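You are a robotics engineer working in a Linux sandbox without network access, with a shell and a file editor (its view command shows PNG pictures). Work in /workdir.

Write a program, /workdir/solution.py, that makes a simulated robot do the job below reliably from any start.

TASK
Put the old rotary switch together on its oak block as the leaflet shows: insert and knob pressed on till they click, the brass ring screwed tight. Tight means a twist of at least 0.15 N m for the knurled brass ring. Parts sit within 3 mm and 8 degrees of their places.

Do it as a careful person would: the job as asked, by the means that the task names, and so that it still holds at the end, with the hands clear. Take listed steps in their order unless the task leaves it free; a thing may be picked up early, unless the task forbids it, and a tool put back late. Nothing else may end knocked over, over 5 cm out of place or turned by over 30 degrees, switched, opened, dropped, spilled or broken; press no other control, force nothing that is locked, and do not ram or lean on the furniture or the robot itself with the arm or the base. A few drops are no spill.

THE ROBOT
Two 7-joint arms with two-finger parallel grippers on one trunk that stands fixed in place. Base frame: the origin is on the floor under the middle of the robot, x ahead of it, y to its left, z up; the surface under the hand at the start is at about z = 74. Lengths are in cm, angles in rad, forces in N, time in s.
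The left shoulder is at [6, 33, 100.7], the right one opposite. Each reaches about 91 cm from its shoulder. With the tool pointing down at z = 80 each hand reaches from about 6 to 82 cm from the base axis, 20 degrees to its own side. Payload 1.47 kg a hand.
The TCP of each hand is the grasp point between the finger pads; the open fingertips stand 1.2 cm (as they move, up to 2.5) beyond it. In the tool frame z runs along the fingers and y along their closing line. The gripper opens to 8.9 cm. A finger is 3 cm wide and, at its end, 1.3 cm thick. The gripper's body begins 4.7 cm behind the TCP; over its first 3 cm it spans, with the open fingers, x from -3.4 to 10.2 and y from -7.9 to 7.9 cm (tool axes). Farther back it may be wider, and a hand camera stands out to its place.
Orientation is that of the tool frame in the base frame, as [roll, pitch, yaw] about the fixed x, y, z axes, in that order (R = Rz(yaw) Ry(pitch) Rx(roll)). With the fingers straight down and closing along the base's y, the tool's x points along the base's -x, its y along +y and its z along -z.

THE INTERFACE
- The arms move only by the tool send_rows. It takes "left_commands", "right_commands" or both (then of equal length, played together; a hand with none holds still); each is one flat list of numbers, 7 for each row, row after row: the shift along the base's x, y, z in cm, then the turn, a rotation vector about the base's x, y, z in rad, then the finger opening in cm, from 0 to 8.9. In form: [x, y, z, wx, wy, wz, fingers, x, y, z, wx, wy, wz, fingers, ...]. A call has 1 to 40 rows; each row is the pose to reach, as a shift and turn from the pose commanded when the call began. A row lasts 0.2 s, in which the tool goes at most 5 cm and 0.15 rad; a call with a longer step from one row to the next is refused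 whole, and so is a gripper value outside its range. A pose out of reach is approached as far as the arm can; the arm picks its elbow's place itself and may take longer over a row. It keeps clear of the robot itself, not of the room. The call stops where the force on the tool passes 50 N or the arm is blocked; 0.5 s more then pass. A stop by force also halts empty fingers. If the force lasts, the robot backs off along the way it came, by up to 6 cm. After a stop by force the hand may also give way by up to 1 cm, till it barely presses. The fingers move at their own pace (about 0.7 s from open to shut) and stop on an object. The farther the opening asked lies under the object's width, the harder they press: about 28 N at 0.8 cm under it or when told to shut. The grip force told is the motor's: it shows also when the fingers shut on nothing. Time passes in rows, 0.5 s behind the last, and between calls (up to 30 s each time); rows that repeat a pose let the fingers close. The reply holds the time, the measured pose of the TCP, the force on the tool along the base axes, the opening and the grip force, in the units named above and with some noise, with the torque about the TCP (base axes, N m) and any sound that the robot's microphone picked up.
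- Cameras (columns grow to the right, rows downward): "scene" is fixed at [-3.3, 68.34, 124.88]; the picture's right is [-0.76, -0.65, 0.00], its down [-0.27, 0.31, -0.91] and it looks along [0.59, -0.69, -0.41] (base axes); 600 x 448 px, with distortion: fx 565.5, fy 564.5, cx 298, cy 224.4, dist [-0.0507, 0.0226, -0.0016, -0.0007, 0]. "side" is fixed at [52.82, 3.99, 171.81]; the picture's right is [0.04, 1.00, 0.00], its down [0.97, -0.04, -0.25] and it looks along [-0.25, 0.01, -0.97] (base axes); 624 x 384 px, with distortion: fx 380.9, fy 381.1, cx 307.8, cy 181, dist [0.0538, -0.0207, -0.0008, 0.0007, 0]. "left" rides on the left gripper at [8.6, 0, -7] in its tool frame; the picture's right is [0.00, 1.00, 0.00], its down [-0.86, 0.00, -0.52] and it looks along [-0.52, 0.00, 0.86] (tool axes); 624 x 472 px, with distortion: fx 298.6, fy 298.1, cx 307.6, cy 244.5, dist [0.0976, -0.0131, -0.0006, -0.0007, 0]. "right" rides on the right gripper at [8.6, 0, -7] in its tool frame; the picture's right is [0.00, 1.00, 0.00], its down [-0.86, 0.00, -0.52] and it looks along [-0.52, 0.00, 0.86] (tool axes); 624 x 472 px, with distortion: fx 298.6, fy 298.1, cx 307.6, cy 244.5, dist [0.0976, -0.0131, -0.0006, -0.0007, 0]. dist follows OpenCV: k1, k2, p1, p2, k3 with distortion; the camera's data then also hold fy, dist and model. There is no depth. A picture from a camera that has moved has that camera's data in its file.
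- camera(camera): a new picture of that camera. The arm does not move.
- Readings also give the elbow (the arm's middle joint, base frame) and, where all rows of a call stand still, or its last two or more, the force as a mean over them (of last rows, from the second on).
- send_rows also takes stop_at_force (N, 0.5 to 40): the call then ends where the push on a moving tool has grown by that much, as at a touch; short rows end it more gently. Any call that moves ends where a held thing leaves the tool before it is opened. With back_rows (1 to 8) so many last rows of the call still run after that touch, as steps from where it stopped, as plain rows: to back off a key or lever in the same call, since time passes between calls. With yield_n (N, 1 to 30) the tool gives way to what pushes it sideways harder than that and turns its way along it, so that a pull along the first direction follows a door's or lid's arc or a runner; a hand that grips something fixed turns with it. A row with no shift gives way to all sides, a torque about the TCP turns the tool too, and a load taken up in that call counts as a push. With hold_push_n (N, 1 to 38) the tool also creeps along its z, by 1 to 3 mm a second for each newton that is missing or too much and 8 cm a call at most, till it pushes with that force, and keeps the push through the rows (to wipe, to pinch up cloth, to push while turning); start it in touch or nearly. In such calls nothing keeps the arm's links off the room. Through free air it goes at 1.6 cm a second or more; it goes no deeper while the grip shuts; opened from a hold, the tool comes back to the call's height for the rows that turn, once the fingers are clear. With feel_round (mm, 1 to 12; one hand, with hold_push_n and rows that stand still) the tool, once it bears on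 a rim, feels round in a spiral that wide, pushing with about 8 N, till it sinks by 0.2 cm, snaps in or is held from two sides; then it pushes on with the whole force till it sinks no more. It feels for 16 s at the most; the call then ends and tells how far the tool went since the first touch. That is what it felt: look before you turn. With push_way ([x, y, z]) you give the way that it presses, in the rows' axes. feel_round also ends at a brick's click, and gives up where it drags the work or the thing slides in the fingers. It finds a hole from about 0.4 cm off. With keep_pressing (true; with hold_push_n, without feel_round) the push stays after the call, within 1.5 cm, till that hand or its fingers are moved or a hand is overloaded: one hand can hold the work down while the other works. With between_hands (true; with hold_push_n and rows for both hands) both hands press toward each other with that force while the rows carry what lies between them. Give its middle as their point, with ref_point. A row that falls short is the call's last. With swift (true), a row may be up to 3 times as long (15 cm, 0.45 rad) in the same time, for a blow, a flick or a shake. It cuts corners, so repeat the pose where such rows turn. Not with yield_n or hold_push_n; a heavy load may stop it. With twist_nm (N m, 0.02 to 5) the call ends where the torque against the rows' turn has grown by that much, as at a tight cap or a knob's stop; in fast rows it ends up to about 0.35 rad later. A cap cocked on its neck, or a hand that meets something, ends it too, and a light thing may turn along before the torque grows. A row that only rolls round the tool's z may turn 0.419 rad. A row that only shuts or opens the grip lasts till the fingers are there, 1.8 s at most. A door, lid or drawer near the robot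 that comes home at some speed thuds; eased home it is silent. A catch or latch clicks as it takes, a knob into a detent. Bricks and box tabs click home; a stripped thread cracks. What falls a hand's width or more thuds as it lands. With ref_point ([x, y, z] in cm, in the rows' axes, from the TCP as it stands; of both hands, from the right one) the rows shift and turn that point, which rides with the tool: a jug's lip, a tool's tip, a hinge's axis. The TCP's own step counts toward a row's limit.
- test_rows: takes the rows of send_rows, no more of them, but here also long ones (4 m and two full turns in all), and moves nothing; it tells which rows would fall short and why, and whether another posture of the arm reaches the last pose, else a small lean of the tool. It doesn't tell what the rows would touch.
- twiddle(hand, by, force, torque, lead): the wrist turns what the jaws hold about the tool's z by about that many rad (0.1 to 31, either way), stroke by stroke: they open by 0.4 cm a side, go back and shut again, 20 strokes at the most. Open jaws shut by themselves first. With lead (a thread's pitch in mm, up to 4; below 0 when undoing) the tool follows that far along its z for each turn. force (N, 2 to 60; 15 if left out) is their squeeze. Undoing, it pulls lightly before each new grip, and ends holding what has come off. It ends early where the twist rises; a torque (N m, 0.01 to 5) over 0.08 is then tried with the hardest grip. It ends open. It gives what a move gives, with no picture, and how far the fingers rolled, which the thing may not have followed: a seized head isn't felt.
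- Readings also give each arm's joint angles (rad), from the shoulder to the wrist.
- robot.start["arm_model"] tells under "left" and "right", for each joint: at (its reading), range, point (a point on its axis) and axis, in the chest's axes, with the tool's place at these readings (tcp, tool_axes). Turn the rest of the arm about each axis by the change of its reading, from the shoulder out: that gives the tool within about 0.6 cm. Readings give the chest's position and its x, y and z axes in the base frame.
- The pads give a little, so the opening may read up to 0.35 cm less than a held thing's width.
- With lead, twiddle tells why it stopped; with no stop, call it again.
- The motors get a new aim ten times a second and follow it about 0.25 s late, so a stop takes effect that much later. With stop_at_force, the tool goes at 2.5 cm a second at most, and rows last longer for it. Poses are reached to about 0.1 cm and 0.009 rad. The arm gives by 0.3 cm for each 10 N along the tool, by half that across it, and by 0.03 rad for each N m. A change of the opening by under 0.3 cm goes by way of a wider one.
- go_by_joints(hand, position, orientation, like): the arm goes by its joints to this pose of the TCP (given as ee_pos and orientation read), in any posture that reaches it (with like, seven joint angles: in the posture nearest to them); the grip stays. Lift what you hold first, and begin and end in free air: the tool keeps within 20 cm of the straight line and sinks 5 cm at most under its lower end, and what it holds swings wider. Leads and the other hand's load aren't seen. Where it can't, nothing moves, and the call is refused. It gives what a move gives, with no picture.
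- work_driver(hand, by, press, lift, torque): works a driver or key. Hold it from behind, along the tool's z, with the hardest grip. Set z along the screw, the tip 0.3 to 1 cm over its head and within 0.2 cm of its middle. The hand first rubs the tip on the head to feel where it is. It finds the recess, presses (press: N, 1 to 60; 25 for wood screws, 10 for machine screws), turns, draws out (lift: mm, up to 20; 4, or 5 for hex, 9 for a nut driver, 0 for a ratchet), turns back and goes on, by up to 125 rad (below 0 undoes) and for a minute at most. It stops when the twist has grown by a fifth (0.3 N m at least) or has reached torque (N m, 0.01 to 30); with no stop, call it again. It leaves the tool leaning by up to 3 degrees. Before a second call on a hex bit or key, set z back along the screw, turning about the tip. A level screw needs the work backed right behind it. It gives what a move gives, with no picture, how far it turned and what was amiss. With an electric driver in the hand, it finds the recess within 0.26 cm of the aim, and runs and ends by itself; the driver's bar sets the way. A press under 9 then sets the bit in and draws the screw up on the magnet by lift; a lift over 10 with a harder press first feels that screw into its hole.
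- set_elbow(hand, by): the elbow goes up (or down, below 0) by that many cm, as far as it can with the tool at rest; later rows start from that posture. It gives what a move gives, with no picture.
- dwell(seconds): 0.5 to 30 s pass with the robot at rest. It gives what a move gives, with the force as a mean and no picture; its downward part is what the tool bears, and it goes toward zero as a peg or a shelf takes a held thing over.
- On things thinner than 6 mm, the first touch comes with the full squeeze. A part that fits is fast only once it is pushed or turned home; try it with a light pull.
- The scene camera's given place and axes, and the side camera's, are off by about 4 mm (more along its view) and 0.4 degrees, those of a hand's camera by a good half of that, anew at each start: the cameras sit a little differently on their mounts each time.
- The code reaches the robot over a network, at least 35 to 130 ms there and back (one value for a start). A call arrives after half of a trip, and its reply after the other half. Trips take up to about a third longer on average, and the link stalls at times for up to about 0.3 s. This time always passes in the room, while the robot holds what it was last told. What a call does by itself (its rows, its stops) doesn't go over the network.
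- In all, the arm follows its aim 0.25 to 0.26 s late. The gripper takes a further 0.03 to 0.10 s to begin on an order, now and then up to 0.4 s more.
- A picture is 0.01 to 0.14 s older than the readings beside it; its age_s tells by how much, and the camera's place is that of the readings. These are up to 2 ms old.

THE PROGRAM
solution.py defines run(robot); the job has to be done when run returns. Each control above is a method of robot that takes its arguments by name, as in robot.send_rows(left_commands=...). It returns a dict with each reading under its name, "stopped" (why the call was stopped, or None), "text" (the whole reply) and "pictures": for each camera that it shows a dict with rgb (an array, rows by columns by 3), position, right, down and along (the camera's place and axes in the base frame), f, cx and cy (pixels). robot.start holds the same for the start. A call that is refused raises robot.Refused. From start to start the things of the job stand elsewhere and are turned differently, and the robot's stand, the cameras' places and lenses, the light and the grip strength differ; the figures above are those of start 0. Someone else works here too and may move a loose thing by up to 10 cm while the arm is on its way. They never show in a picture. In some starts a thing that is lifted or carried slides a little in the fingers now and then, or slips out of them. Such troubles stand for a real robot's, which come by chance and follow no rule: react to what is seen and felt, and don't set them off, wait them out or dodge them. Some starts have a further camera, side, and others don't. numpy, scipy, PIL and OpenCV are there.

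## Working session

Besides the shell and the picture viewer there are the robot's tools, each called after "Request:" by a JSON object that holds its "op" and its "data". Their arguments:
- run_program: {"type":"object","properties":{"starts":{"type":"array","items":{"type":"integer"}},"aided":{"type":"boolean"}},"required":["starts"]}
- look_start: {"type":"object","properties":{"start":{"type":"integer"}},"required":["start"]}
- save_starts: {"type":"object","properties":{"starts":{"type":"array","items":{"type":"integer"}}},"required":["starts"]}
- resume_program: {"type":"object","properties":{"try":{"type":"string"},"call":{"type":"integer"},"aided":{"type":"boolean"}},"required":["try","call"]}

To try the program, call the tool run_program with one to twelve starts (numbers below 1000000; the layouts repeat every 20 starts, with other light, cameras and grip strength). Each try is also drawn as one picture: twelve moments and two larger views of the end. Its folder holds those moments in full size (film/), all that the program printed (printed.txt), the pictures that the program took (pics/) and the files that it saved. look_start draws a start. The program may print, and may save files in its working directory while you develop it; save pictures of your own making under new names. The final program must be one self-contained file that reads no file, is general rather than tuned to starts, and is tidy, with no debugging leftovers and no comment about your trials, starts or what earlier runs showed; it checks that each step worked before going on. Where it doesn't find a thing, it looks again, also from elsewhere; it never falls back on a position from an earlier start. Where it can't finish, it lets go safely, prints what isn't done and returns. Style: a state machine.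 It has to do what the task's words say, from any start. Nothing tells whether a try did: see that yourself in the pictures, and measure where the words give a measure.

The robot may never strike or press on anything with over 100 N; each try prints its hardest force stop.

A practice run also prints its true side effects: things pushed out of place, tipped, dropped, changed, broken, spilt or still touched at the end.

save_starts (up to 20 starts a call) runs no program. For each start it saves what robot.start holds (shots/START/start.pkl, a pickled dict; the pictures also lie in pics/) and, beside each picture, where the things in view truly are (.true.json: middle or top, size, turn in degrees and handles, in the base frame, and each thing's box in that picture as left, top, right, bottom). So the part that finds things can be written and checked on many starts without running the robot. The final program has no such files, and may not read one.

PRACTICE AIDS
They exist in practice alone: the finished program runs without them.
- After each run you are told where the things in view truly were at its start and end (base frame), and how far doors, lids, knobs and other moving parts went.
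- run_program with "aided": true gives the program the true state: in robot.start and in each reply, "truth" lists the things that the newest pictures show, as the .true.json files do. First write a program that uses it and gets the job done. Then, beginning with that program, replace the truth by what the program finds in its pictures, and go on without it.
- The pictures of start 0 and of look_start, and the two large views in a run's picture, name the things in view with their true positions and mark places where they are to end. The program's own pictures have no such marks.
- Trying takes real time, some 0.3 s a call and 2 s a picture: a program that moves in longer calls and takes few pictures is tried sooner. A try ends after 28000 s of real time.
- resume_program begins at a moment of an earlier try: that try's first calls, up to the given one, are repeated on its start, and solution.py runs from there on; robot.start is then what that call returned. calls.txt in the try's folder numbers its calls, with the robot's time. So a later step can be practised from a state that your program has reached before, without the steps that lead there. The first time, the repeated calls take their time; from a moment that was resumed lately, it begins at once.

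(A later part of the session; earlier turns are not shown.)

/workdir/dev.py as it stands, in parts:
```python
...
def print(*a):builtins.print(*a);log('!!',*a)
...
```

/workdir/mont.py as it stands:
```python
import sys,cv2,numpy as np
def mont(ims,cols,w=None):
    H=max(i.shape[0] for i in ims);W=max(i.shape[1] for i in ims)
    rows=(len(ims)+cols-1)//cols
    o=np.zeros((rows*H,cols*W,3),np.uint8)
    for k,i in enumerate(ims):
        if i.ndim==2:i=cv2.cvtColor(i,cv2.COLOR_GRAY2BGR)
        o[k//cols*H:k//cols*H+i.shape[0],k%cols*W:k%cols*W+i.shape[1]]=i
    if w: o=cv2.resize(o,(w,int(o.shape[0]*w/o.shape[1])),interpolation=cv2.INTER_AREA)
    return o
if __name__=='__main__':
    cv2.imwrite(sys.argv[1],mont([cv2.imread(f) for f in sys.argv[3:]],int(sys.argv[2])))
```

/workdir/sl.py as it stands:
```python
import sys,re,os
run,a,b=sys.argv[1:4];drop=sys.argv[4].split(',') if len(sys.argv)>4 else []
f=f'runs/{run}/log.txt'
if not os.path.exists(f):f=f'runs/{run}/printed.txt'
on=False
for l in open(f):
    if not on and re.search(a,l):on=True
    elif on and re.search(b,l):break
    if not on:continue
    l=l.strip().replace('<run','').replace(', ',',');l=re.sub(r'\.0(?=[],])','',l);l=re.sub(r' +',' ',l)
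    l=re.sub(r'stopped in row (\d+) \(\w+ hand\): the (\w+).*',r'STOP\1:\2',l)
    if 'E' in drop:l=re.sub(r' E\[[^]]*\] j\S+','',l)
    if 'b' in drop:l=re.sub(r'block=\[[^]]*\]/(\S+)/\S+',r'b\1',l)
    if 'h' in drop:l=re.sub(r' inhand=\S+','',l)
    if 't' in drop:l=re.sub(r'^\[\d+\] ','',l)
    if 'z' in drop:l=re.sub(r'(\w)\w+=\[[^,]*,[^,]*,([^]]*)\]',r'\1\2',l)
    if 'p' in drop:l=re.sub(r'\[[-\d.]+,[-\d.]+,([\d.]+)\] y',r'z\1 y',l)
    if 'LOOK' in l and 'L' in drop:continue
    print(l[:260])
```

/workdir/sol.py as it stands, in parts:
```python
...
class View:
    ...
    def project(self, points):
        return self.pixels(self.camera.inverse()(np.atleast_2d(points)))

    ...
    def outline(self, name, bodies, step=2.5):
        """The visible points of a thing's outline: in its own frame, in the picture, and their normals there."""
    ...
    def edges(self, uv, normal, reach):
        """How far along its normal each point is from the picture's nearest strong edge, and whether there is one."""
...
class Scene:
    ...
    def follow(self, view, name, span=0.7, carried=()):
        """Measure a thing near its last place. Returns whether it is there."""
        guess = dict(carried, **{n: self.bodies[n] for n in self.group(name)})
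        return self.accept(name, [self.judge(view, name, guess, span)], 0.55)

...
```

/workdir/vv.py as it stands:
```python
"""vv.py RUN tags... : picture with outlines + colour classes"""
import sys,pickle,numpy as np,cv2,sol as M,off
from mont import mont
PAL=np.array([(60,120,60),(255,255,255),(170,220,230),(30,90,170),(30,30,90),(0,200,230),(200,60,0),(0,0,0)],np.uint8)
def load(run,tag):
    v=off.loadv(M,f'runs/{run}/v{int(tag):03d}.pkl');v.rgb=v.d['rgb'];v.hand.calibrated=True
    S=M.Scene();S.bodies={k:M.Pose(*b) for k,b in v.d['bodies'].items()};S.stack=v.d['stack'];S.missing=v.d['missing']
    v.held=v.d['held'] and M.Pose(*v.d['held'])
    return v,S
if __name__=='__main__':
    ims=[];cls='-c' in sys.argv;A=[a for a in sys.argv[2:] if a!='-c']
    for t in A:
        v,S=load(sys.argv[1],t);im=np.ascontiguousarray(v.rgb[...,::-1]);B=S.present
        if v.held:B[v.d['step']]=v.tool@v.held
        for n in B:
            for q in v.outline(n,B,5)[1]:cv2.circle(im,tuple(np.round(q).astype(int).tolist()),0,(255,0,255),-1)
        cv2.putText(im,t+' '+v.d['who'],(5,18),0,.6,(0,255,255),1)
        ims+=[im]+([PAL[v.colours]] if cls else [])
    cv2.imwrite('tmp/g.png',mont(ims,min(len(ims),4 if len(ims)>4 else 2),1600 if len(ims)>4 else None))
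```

View /workdir/tmp/g.png

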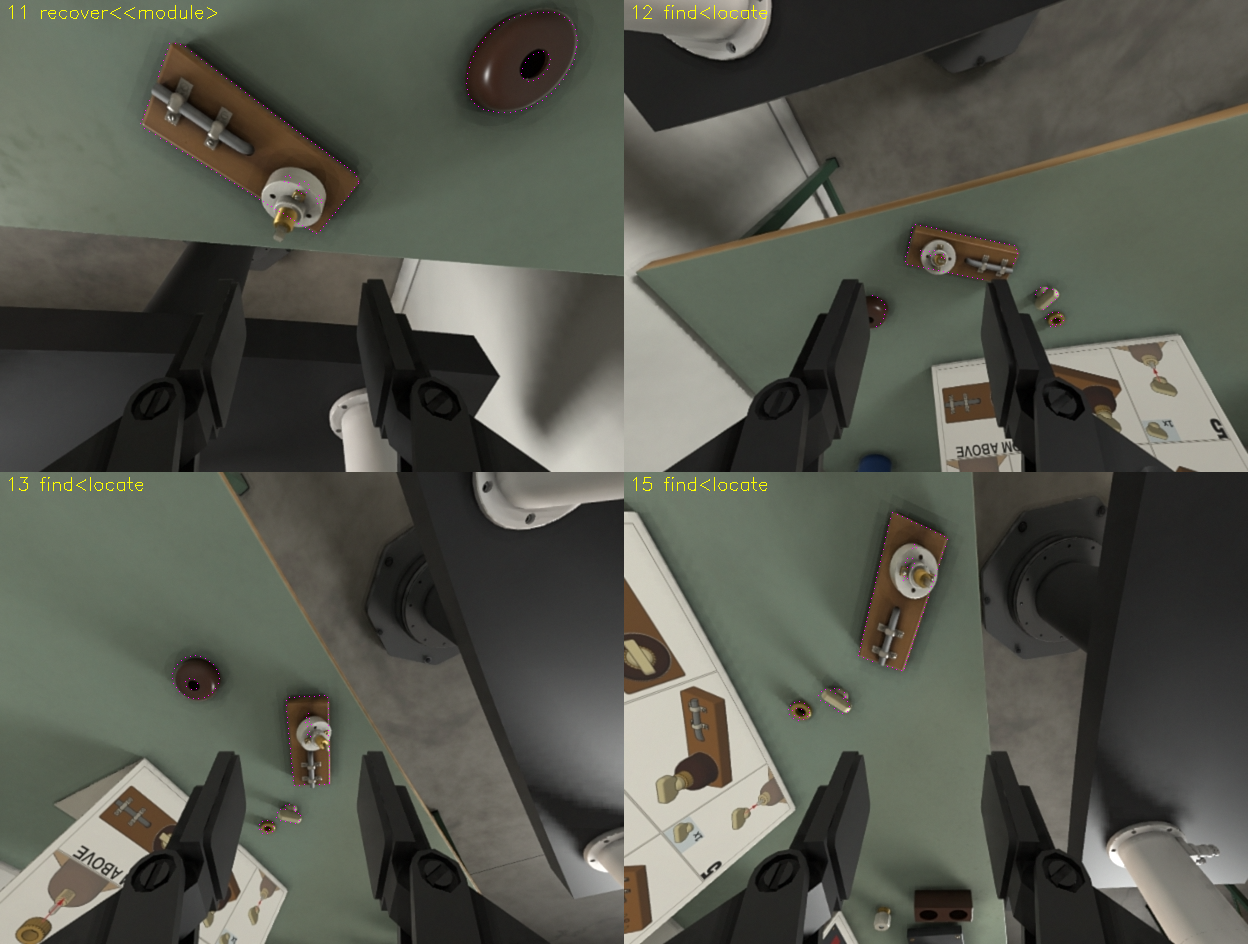

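```bash
cd /workdir && grep -h -A3 "!!.*held" runs/0*/log.txt | grep -E "!!|grip<recover" | sed -E 's/F\[.*j-?[0-9.]+//' | cut -c1-200; grep -l "!!.*held" runs/0*/log.txt; python sl.py 032_start15 '== SEAT ring' '== ZZZ' E,t,L | grep -v "FIT measure" | cut -c1-200 | sed -n 17,75p; grep -n LOOK runs/032_start15/log.txt | sed -n 18,45p
```

```text
!! insert, align: stopped in row 4 (right hand): the held thing left the tool; the commanded pose is now the measured one
  [55] r grip<recover [39.13, -20.19, 82.81] y-175  block=[39.22, -20.16, 74.0]/61/0 insert=[38.2, -19.1, 75.9]/-115/26 
!! cover, align: stopped (left hand): the held thing left the tool; the commanded pose is now the measured one
  [91] l grip<recover [49.3, 7.57, 86.02] y-173  block=[47.02, 22.77, 74.0]/-145/0 cover=[44.4, -11.2, 74.0]/150/0 
!! ring, align: stopped (left hand): the held thing left the tool; the commanded pose is now the measured one
  [155] l grip<recover [39.95, 20.18, 85.97] y-169  block=[47.02, 22.77, 74.0]/-145/0 ring=[35.3, 21.7, 74.0]/59/180 
!! insert, grasp: stopped in row 5 (left hand): the held thing left the tool; the commanded pose is now the measured one
  [48] l grip<recover [39.78, -7.41, 85.96] y-104  block=[49.89, 1.61, 74.0]/68/0 insert=[37.5, -6.4, 74.0]/16/0 
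!! ring, grasp: stopped in row 5 (right hand): the held thing left the tool; the commanded pose is now the measured one
  [125] r grip<recover [36.11, 6.74, 85.99] y-20  block=[52.55, -10.77, 74.0]/-80/0 ring=[36.2, 11.2, 74.0]/-177/0 
!! ring, align: stopped (right hand): the held thing left the tool; the commanded pose is now the measured one
  [150] r grip<recover [41.68, 3.78, 86.04] y-171  block=[52.55, -10.77, 74.0]/-80/0 ring=[41.4, 4.1, 74.0]/-143/0 
runs/032_start12/log.txt
runs/032_start15/log.txt
runs/032_start2/log.txt
runs/032_start4/log.txt
== SEAT ring clicks 1 turns 0.00
l move<seat [46.9,22.73,81.71] y60 F[-0.2,0.3,-1] Tz0.01 o2.49 g28 block=[46.92,22.77,74]/-145/0 ring=[46.9,22.7,78.8]/165/180 inhand=[0.03,-0.02,2.91]
!! ring,seat: the ring did not go on
== RECOVER ring clicks 1 turns 0.00
l move<rise [46.94,22.73,86.97] y60 F[0.4,0.1,-0.6] Tz0.0 o2.49 g27 block=[46.82,22.67,74]/-145/0 ring=[46.9,22.7,84.1]/165/180 inhand=[0.05,0.01,2.87]
== LOCATE ring clicks 1 turns 0.00
== ALIGN ring clicks 1 turns 0.00
l swing<travel [46.95,22.73,86.1] y55 F[-0.1,-0.1,-0.1] Tz0.01 o2.49 g28 block=[46.82,22.67,74]/-145/0 ring=[46.9,22.7,83.2]/161/180 inhand=[0.05,0.02,2.9]
l move<align [46.97,22.72,86.13] y55 F[-0.6,-0.3,-0.7] Tz-0.01 o2.49 g28 block=[46.82,22.67,74]/-145/0 ring=[46.9,22.7,83.3]/161/180 inhand=[0.06,0.04,2.83]
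HELD <[-0.08,0.04,2.94] -39.5>
SEE follow block True [0.92] <[46.84,22.73,74] -144.8> err=[0.01,0.07,0]/0
l move<align [46.74,22.6,84.33] y55 F[1.2,-0.4,0.6] Tz-0.02 o2.49 g28 block=[46.82,22.67,74]/-145/0 ring=[46.7,22.6,81.4]/161/180 inhand=[0.02,0.03,2.93]
HELD <[-0.05,0.04,2.91] -40.4>
SEE follow block True [0.92] <[46.83,22.73,74] -144.8> err=[0,0.06,0]/0
l move<align [46.85,22.65,84.3] y55 F[0.7,-0.1,0.5] Tz0.0 o2.49 g28 block=[46.82,22.67,74]/-145/0 ring=[46.8,22.6,81.4]/161/180 inhand=[0.07,0.01,2.9]
== SEAT ring clicks 1 turns 0.00
l move<seat [46.91,22.71,82.5] y55 F[0.7,-0.4,0.5] Tz0.03 o2.49 g28 block=[46.82,22.67,74]/-145/0 ring=[46.9,22.7,79.6]/161/180 inhand=[0.01,0,2.9] | STOP15:force
l grip<seat [46.82,22.65,82.5] y55 F[0.2,0.8,0.3] Tz-0.01 o4.11 g0 block=[46.82,22.67,74]/-145/0 ring=[46.9,22.8,78.7]/160/180 inhand=[-0.17,0.02,3.8]
== INSPECT ring clicks 1 turns 0.00
l move<rise [46.77,22.7,87.05] y55 F[0.3,0.7,-1] Tz0.0 o4.11 g0 block=[46.82,22.67,74]/-145/0 ring=[46.9,22.8,78.7]/160/180
SEE follow block True [0.87] <[46.81,22.69,74] -144.8> err=[-0.01,0.02,0]/0
SEE search_stack ring True [0.79,0.62,0.61] <[46.78,22.7,78.85] -154.5> err=[-0.12,-0.1,0.15]/45
== LOCATE screw clicks 1 turns 0.00
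== SCREW screw clicks 1 turns 0.00
l grip<grip_ring [46.77,22.7,87.04] y55 F[-0.6,0.4,1.1] Tz0.01 o3.84 g0 block=[46.82,22.67,74]/-145/0 insert=[46.8,22.7,76]/36/0 ring=[46.9,22.8,78.7]/160/180
l swing<travel [46.81,22.71,86.51] y171 F[-1.2,0.4,-0.4] Tz-0.01 o3.84 g0 block=[46.82,22.67,74]/-145/0 insert=[46.8,22.7,76]/36/0 ring=[46.9,22.8,78.7]/160/180
l swing<travel [46.79,22.67,85.97] y-74 F[0.4,-0.3,0.1] Tz0.0 o3.84 g0 block=[46.82,22.67,74]/-145/0 insert=[46.8,22.7,76]/36/0 ring=[46.9,22.8,78.7]/160/180
SEE follow block True [0.87] <[46.89,22.71,74] -144.7> err=[0.07,0.04,0]/0
l move<grip_ring [46.9,22.73,81.61] y-74 F[-0.3,0,-0.2] Tz0.01 o3.84 g0 block=[46.82,22.67,74]/-145/0 insert=[46.8,22.7,76]/36/0 ring=[46.9,22.8,78.7]/160/180
SEE follow block True [0.8] <[46.91,22.71,74] -144.8> err=[0.09,0.05,0]/0
FIT grip_ring ring 0.53 <[46.91,22.71,79.42] -152.3>
l move<grip_ring [46.91,22.73,81.63] y-74 F[-0.1,-0.1,0.4] Tz0.0 o3.84 g0 block=[46.82,22.67,74]/-145/0 insert=[46.8,22.7,76]/36/0 ring=[46.9,22.8,78.7]/160/180
l grip<grip_ring [46.91,22.73,81.62] y-74 F[0.4,-0.5,-1.2] Tz-0.01 o2.53 g28 block=[46.82,22.67,74]/-145/0 insert=[46.8,22.7,76]/36/0 ring=[46.9,22.8,78.7]/160/180
l roll<screw [46.94,22.7,81.61] y46 F[0.5,0.6,1.9] Tz-0.04 o2.53 g27 block=[46.92,22.67,74]/-145/0 insert=[47,22.7,76]/35/0 ring=[46.9,22.7,78.7]/-81/180
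l grip<screw [46.94,22.71,81.49] y46 F[-0.5,0.8,-0.2] Tz-0.03 o3.88 g0 block=[46.92,22.67,74]/-145/0 insert=[47,22.7,76]/35/0 ring=[46.9,22.7,78.7]/-81/180
== SCREW screw clicks 1 turns 0.67
l roll<grip_ring [46.87,22.72,81.47] y-74 F[0.2,-0.4,0.1] Tz0.01 o3.88 g0 block=[46.92,22.67,74]/-145/0 insert=[47,22.7,76]/35/0 ring=[46.9,22.7,78.7]/-81/180
SEE follow block True [0.76] <[46.98,22.69,74] -145.1> err=[0.06,0.02,0]/-0
FIT grip_ring ring 0.49 <[46.96,22.68,79.42] -151.9>
!! screw,screw: the ring is not between the fingers
== RECOVER screw clicks 1 turns 0.67
l grip<recover [46.87,22.71,81.47] y-74 F[0.2,-0.3,0.5] Tz-0.03 o5.37 g0 block=[46.92,22.67,74]/-145/0 insert=[47,22.7,76]/35/0 ring=[46.9,22.7,78.7]/-81/180
l move<rise [46.87,22.7,87.01] y-74 F[0.1,-0.3,0.1] Tz-0.03 o5.37 g0 block=[46.92,22.67,74]/-145/0 insert=[47,22.7,76]/35/0 ring=[46.9,22.7,78.7]/-81/180
== LOCATE screw clicks 1 turns 0.67
== SCREW screw clicks 1 turns 0.67
l grip<grip_ring [46.87,22.7,87] y-74 F[-0.1,0.4,0] Tz0.0 o3.88 g0 block=[46.92,22.67,74]/-145/0 insert=[47,22.7,76]/35/0 ring=[46.9,22.7,78.7]/-81/180
l swing<travel [46.96,22.68,86.01] y-74 F[0,0.2,0.3] Tz-0.02 o3.88 g0 block=[46.92,22.67,74]/-145/0 insert=[47,22.7,76]/35/0 ring=[46.9,22.7,78.7]/-81/180
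SEE follow block True [0.83] <[46.99,22.7,74] -145.2> err=[0.07,0.03,0]/-0
l move<grip_ring [47.03,22.68,81.65] y-74 F[-0.4,-0.1,0.9] Tz-0.03 o3.88 g0 block=[46.92,22.67,74]/-145/0 insert=[47,22.7,76]/35/0 ring=[46.9,22.7,78.7]/-81/180
SEE follow block True [0.73] <[47.02,22.66,74] -145.2> err=[0.1,-0.01,0]/-0
FIT grip_ring ring 0.49 <[47.01,22.63,79.44] -156.2>
!! screw,screw: the ring is not between the fingers
== RECOVER screw clicks 1 turns 0.67
l grip<recover [47.02,22.68,81.66] y-74 F[0.7,-0.2,-0.8] Tz0.03 o5.36 g0 block=[46.92,22.67,74]/-145/0 insert=[47,22.7,76]/35/0 ring=[46.9,22.7,78.7]/-81/180
l move<rise [47.03,22.76,87] y-74 F[-0.3,-0.2,-0.2] Tz-0.03 o5.36 g0 block=[46.92,22.67,74]/-145/0 insert=[47,22.7,76]/35/0 ring=[46.9,22.7,78.7]/-81/180
== LOCATE screw clicks 1 turns 0.67
== SCREW screw clicks 1 turns 0.67
l grip<grip_ring [47.03,22.76,87] y-74 F[0.4,0.7,0.5] Tz0.03 o3.89 g0 block=[46.92,22.67,74]/-145/0 insert=[47,22.7,76]/35/0 ring=[46.9,22.7,78.7]/-81/180
l swing<travel [47.01,22.59,86.01] y-74 F[-0.9,-0.1,0.2] Tz0.02 o3.89 g0 block=[46.92,22.67,74]/-145/0 insert=[47,22.7,76]/35/0 ring=[46.9,22.7,78.7]/-81/180
113:  LOOK v017 recover<<module>
121:  LOOK v018 sight<grasp
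125:  LOOK v019 grasp<<module>
128:  LOOK v020 grasp<<module>
139:  LOOK v021 align<<module>
147:  LOOK v022 align<<module>
160:  LOOK v023 sight<inspect
169:  LOOK v024 sight<grasp
173:  LOOK v025 grasp<<module>
176:  LOOK v026 grasp<<module>
190:  LOOK v027 recover<<module>
198:  LOOK v028 sight<grasp
202:  LOOK v029 grasp<<module>
205:  LOOK v030 grasp<<module>
214:  LOOK v031 align<<module>
222:  LOOK v032 align<<module>
240:  LOOK v033 align<<module>
248:  LOOK v034 align<<module>
265:  LOOK v035 align<<module>
273:  LOOK v036 align<<module>
286:  LOOK v037 sight<inspect
294:  LOOK v038 sight<grip_ring
297:  LOOK v039 grip_ring<screw
306:  LOOK v040 grip_ring<screw
317:  LOOK v041 sight<grip_ring
320:  LOOK v042 grip_ring<screw
331:  LOOK v043 sight<grip_ring
334:  LOOK v044 grip_ring<screw
```

```bash
cd /workdir && cat runs/032_start15/printed.txt | tail -20; ls runs/032_start15 | head -30; python - <<'E'
import pickle
d=pickle.load(open('runs/032_start15/v030.pkl','rb'))
for t in d['truth']:print(t)
E
```

```text
cover, align: stopped (left hand): the held thing left the tool; the commanded pose is now the measured one
ring, align: stopped (left hand): the held thing left the tool; the commanded pose is now the measured one
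ring, seat: the ring did not go on
ring, seat: the ring did not go on
screw, screw: the ring is not between the fingers
screw, screw: the ring is not between the fingers
screw, screw: the ring is not between the fingers
screw, screw: the ring is not between the fingers
screw, screw: the ring is not between the fingers
screw, screw: the ring is not between the fingers
screw, screw: the ring is not between the fingers
screw, screw: the ring is not between the fingers
Not done: screw, knob, check
sounds {'heard': 1, 'snap': 1} real 509 sim 403.9 pics 64
calls.txt
film
film.png
log.txt
pics
printed.txt
solution.py
v000.pkl
v001.pkl
v002.pkl
v003.pkl
v004.pkl
v005.pkl
v006.pkl
v007.pkl
v008.pkl
v009.pkl
v010.pkl
v011.pkl
v012.pkl
v013.pkl
v014.pkl
v015.pkl
v016.pkl
v017.pkl
v018.pkl
v019.pkl
v020.pkl
v021.pkl
v022.pkl
{'name': 'oak switch block', 'centre': [43.5, 20.3, 75.5], 'size': [15.4, 5.8, 3.1], 'yaw': -145.0, 'tilt': 0, 'foot_top_z': [74.0, 77.1]}
{'name': 'round switch cover', 'centre': [47.0, 22.7, 77.4], 'size': [5.4, 5.4, 2.7], 'yaw': -175.0, 'tilt': 0, 'foot_top_z': [76.0, 78.7]}
{'name': 'porcelain switch insert', 'centre': [47.0, 22.7, 78.5], 'size': [4.6, 4.6, 4.9], 'yaw': 35.0, 'tilt': 0, 'foot_top_z': [76.0, 80.9]}
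{'name': 'knurled brass ring', 'centre': [35.3, 21.8, 74.5], 'size': [2.6, 2.6, 0.9], 'yaw': 58.0, 'tilt': 180, 'foot_top_z': [74.0, 74.9]}
{'name': 'cream wing knob', 'centre': [35.4, -12.1, 75.2], 'size': [4.0, 2.2, 2.5], 'yaw': -101.0, 'tilt': 0, 'foot_top_z': [74.0, 76.5]}
{'name': 'two-hole fuse cover', 'centre': [35.0, 56.0, 75.8], 'size': [12.2, 5.4, 3.6], 'yaw': -8.0, 'tilt': 0, 'foot_top_z': [74.0, 77.6]}
{'name': 'switch leaflet', 'centre': [70.0, 2.9, 87.3], 'size': [42.0, 19.3, 26.5], 'yaw': -90.0, 'tilt': 0, 'foot_top_z': [74.0, 100.5]}
{'name': 'porcelain fuse cap', 'centre': [49.0, 59.0, 75.6], 'size': [3.4, 3.4, 3.3], 'yaw': 90.0, 'tilt': 0, 'foot_top_z': [74.0, 77.3]}
```

```bash
cd /workdir && python - <<'E'
import vv,cv2,numpy as np,sol as M
from mont import mont
ims=[]
for t in (24,25,26,28,29,30):
    v,S=vv.load('032_start15',t)
    c=[x for x in v.d['truth'] if 'ring' in x['name']][0]['centre']
    u=v.project(np.array([c]))[0].astype(int)
    r=30 if t in(24,28) else 50
    im=cv2.resize(v.rgb[u[1]-r:u[1]+r,u[0]-r:u[0]+r,::-1],(500,500),interpolation=cv2.INTER_CUBIC)
    im=np.clip(im*1.6,0,255).astype(np.uint8)
    ims.append(im)
cv2.imwrite('tmp/g.png',mont(ims,3,None))
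E
```

```text
(no output)
```

View /workdir/tmp/g.png

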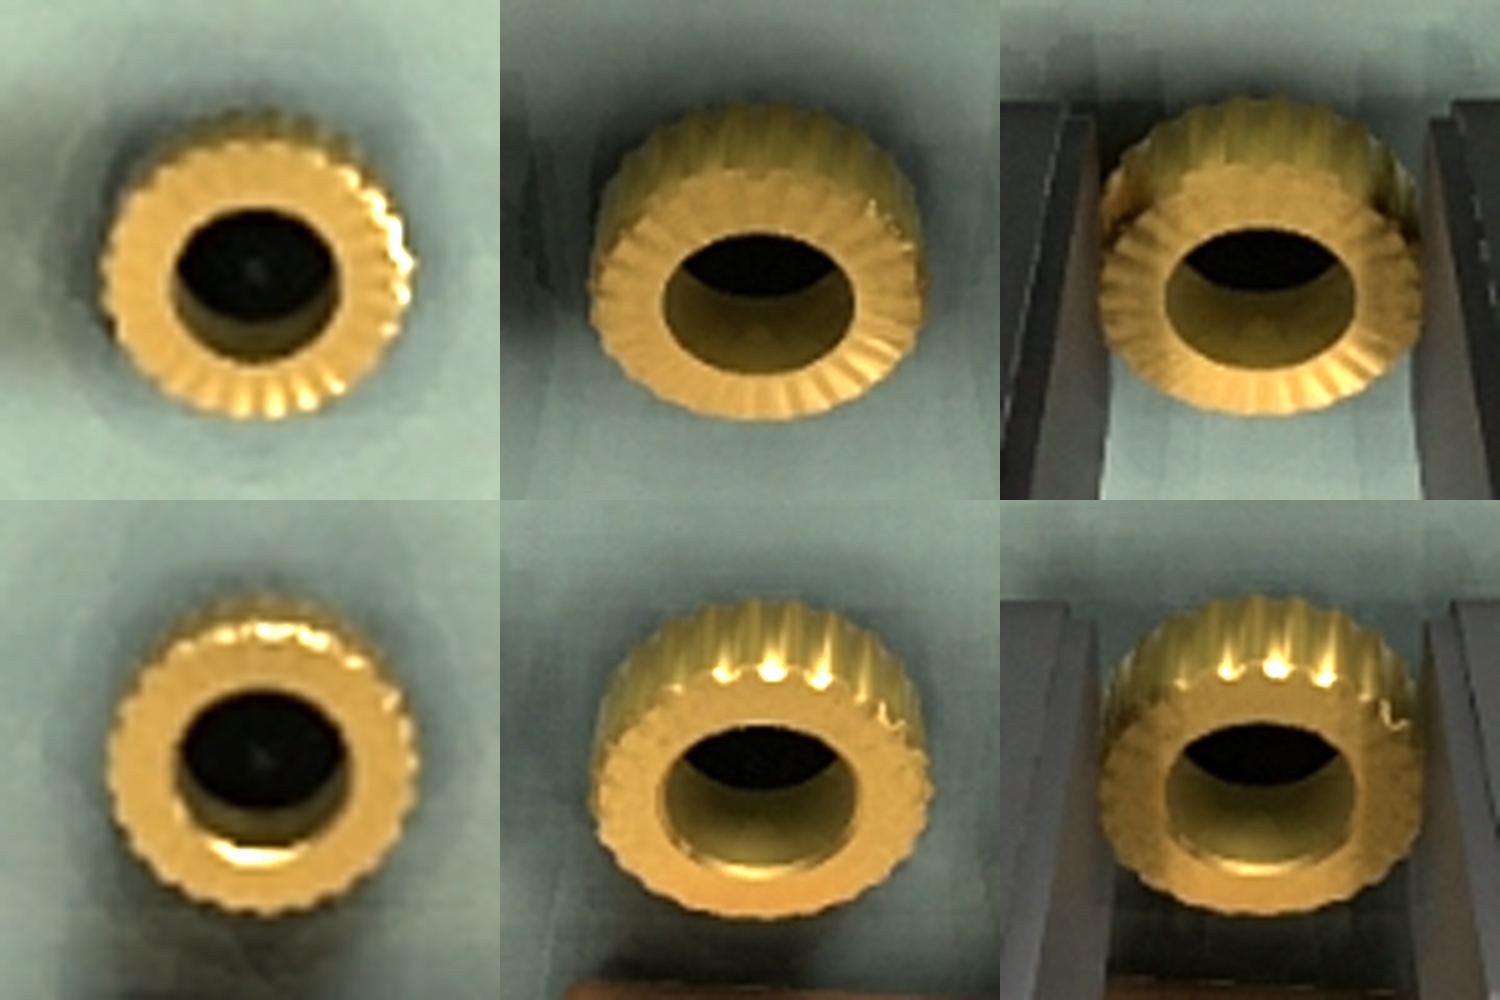

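```bash
cd /workdir && python sl.py 032_start8 '== CALIBRATE' '== GRASP' E,t | cut -c1-200; grep "SEE follow block" runs/032_start8/log.txt | cut -c1-120 | head -14; python vv.py 032_start8 4 5 6 7 8 9; python - <<'E'
import pickle
d=pickle.load(open('shots/0/start.pkl','rb'))
print(d['arm_model']['left'])
E
```

```text
== CALIBRATE insert clicks 0 turns 0.00
l swing<travel [28.23,27.27,101.44] y-166 F[0,0.2,-0.3] Tz0.01 o8.87 g0 block=[36.25,-22.99,74]/52/0 insert=[38.3,13.8,74]/-161/0
l swing<travel [30.51,15.63,97.81] y-158 F[0.1,-0.8,0.4] Tz0.03 o8.87 g0 block=[36.25,-22.99,74]/52/0 insert=[38.3,13.8,74]/-161/0
l swing<travel [32.77,3.93,94.25] y-142 F[-0.1,0.1,-0.6] Tz-0.04 o8.87 g0 block=[36.25,-22.99,74]/52/0 insert=[38.3,13.8,74]/-161/0
l swing<travel [35.01,-7.76,90.69] y-121 F[-0.5,0.1,-0.3] Tz0.02 o8.87 g0 block=[36.25,-22.99,74]/52/0 insert=[38.3,13.8,74]/-161/0
l swing<travel [37.29,-19.43,87.08] y-97 F[0.5,0.4,0.1] Tz-0.02 o8.87 g0 block=[36.25,-22.99,74]/52/0 insert=[38.3,13.8,74]/-161/0
LOOK v004 calibrate<<module>
SEE follow block True [0.96] <[36.2,-22.79,74] 51.9> err=[-0.06,0.2,0]/-0
l swing<travel [37.9,-20.05,87.16] y148 F[0.3,0.2,0.2] Tz0.05 o8.87 g0 block=[36.25,-22.99,74]/52/0 insert=[38.3,13.8,74]/-161/0
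l swing<travel [38.52,-20.7,87.21] y34 F[-0.3,0.6,0.2] Tz-0.04 o8.87 g0 block=[36.25,-22.99,74]/52/0 insert=[38.3,13.8,74]/-161/0
LOOK v005 calibrate<<module>
SEE follow block True [0.98] <[35.98,-23.27,74] 52.0> err=[-0.28,-0.28,0]/-0
l swing<travel [38.66,-22.04,87.18] y91 F[-0.1,0.1,0.3] Tz0.0 o8.87 g0 block=[36.25,-22.99,74]/52/0 insert=[38.3,13.8,74]/-161/0
l swing<travel [38.77,-23.28,87.05] y148 F[-0.8,-0.3,-0.2] Tz0.01 o8.87 g0 block=[36.25,-22.99,74]/52/0 insert=[38.3,13.8,74]/-161/0
LOOK v006 calibrate<<module>
SEE follow block True [0.95] <[36.38,-22.96,74] 52.2> err=[0.12,0.02,0]/0
l swing<travel [42.19,-21.03,86.2] y-171 F[-0.5,0.3,0] Tz-0.01 o8.87 g0 block=[36.25,-22.99,74]/52/0 insert=[38.3,13.8,74]/-161/0
LOOK v007 calibrate<<module>
SEE follow block True [0.93] <[36.21,-22.87,74] 52.1> err=[-0.04,0.12,0]/0
FIT calibrate block 0.95 <[36.24,-22.97,74] 52.0> [ 0.02 0.23 -0.36] 4
== LOCATE insert clicks 0 turns 0.00
  SEE follow block True [0.96] <[36.2, -22.79, 74.0] 51.9>  err=[-0.06, 0.2, 0.0]/-0
  SEE follow block True [0.98] <[35.98, -23.27, 74.0] 52.0>  err=[-0.28, -0.28, 0.0]/-0
  SEE follow block True [0.95] <[36.38, -22.96, 74.0] 52.2>  err=[0.12, 0.02, 0.0]/0
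  SEE follow block True [0.93] <[36.21, -22.87, 74.0] 52.1>  err=[-0.04, 0.12, 0.0]/0
  SEE follow block True [0.96] <[36.23, -23.01, 74.0] 52.0>  err=[-0.03, -0.02, -0.0]/0
  SEE follow block True [0.93] <[36.24, -23.0, 74.0] 52.0>  err=[-0.02, -0.01, 0.0]/-0
  SEE follow block True [0.92] <[36.12, -22.91, 74.0] 51.8>  err=[0.02, 0.03, 0.0]/1
  SEE follow block True [0.95] <[36.12, -22.91, 74.0] 51.5>  err=[0.03, 0.03, 0.0]/1
  SEE follow block True [0.95] <[36.15, -22.91, 74.0] 51.5>  err=[0.05, 0.03, 0.0]/1
  SEE follow block True [0.93] <[36.15, -22.93, 74.0] 51.6>  err=[0.05, 0.01, 0.0]/1
  SEE follow block True [0.87] <[36.1, -22.94, 74.0] 51.6>  err=[0.01, 0.0, 0.0]/1
  SEE follow block True [0.84] <[36.13, -22.91, 74.0] 51.6>  err=[0.04, 0.03, 0.0]/1
  SEE follow block True [0.88] <[36.11, -22.88, 74.0] 51.5>  err=[0.02, -0.04, 0.0]/1
  SEE follow block True [0.94] <[36.14, -22.87, 74.0] 51.5>  err=[0.04, -0.02, 0.0]/1
{'at': [0.6744, -0.32585, -0.26215, 2.10731, -0.08517, 1.35054, -2.69706], 'range': [[-3.05433, 3.05433], [-2.02458, 2.05949], [-3.05433, 3.05433], [-0.05236, 3.15905], [-3.05433, 3.05433], [-1.65806, 3.10669], [-3.05433, 3.05433]], 'point': [[6.0, 33.0, 0.0], [6.0, 33.0, 0.0], [-1.33, 38.86, 27.76], [3.27, 36.92, 29.38], [35.26, 22.43, 29.43], [35.26, 22.43, 29.43], [42.12, 19.16, 19.74]], 'axis': [[0.0, 0.0, -1.0], [0.6244, 0.7811, 0.0], [0.2501, -0.1999, -0.9474], [0.4113, 0.9077, -0.083], [-0.8812, 0.4193, 0.2184], [0.4297, 0.903, 0.0], [-0.0001, 0.0, 1.0]], 'slides': [False, False, False, False, False, False, False], 'tcp': [42.13, 19.17, 4.76], 'tool_axes': [[-1.0, -0.0004, -0.0001], [-0.0004, 1.0, 0.0], [0.0001, 0.0, -1.0]]}
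```

View /workdir/tmp/g.png

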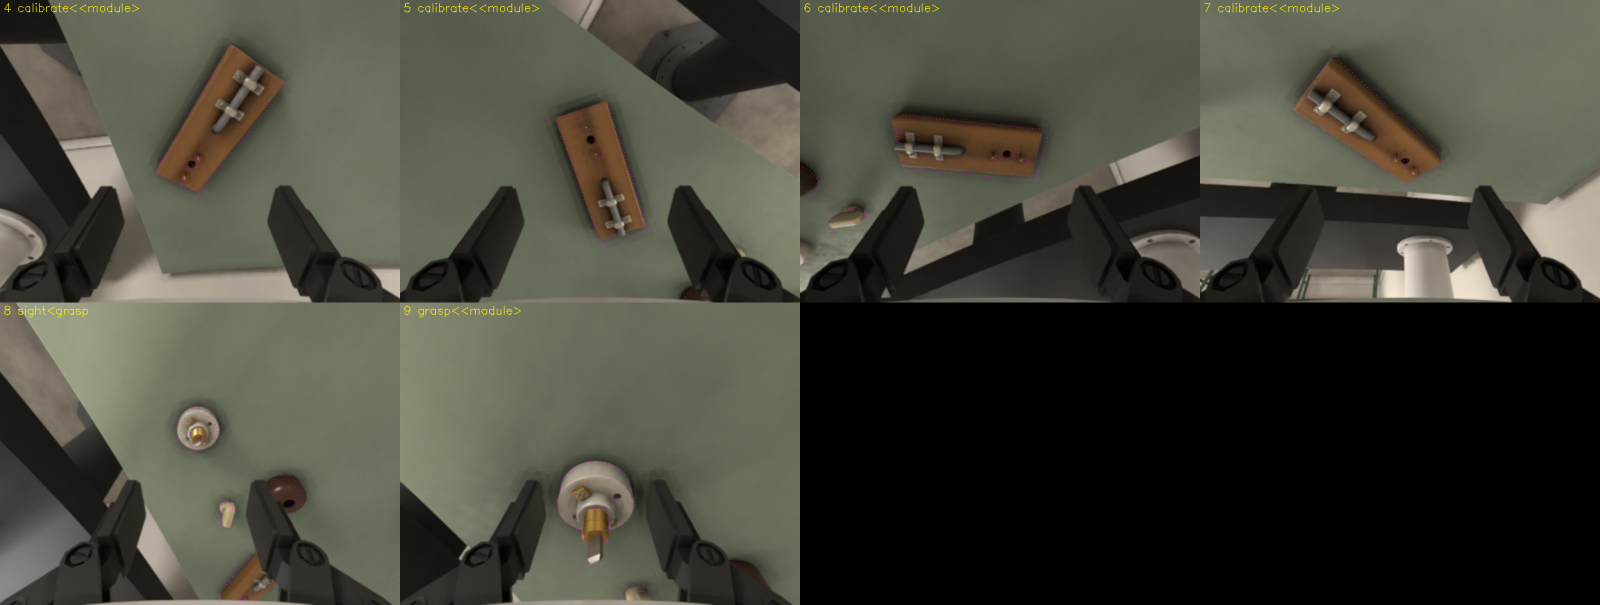

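```bash
cd /workdir && grep -A1 "LOOK.*grip_ring" runs/032_start8/log.txt | grep -v '^--' | paste - - | cut -c1-150 | head -12; python - <<'E'
import vv,cv2,numpy as np,sol as M
from mont import mont
ims=[]
for run,t in (('032_start8',30),('032_start8',31),('032_start10',33),('032_start2',38)):
    v,S=vv.load(run,t);S.follow(v,'block')
    im=np.ascontiguousarray(cv2.resize(v.rgb[...,::-1],None,fx=3,fy=3,interpolation=cv2.INTER_CUBIC))
    for n in S.stack:
        p,uv,nr=v.outline(n,S.present,3)
        if not len(uv):continue
        o,seen=v.edges(uv,nr,2)
        for q,s,oo in zip(uv,seen,o):cv2.circle(im,tuple(np.round(q*3+1).astype(int).tolist()),2,(0,255,0) if s and abs(oo)<1.5 else (255,0,255),-1)
    ims.append(im[100:1200,300:1600])
cv2.imwrite('tmp/g.png',mont(ims,2,1600))
E
```

```text
  LOOK v026 sight<grip_ring	  SEE follow block True [0.94] <[36.14, -22.87, 74.0] 51.5>  err=[0.04, -0.02, 0.0]/1
  LOOK v027 grip_ring<screw	  SEE follow block True [0.94] <[36.16, -22.84, 74.0] 51.6>  err=[0.06, -0.0, -0.0]/1
  LOOK v028 grip_ring<screw	  SEE follow block True [0.9] <[36.21, -22.76, 74.0] 51.6>  err=[0.11, 0.08, -0.0]/1
  LOOK v029 grip_ring<screw	  SEE follow block True [0.84] <[36.34, -22.64, 74.0] 51.0>  err=[0.05, 0.2, -0.0]/-0
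  LOOK v030 grip_ring<screw	  SEE follow block True [0.85] <[36.65, -22.42, 74.0] 50.8>  err=[0.05, 0.22, -0.0]/-0
  LOOK v031 grip_ring<screw	  SEE follow block True [0.84] <[36.93, -22.24, 74.0] 48.8>  err=[0.15, 0.21, -0.0]/-0
  LOOK v032 grip_ring<screw	  SEE follow block True [0.83] <[37.19, -22.08, 74.0] 47.2>  err=[0.12, 0.17, -0.0]/0
  LOOK v033 grip_ring<screw	  SEE follow block True [0.86] <[37.5, -21.9, 74.0] 44.2>  err=[0.09, 0.09, -0.0]/0
  LOOK v034 grip_ring<screw	  SEE follow block True [0.89] <[37.66, -21.77, 74.0] 43.6>  err=[0.1, 0.17, -0.0]/1
  LOOK v035 grip_ring<screw	  SEE follow block True [0.83] <[37.77, -21.7, 74.0] 42.3>  err=[0.06, 0.08, -0.0]/0
  LOOK v036 grip_ring<screw	  SEE follow block True [0.58] <[37.87, -21.62, 74.0] 39.3>  err=[0.11, 0.07, -0.0]/2
  LOOK v037 grip_ring<tighten	  SEE follow block False [0.33]  
```

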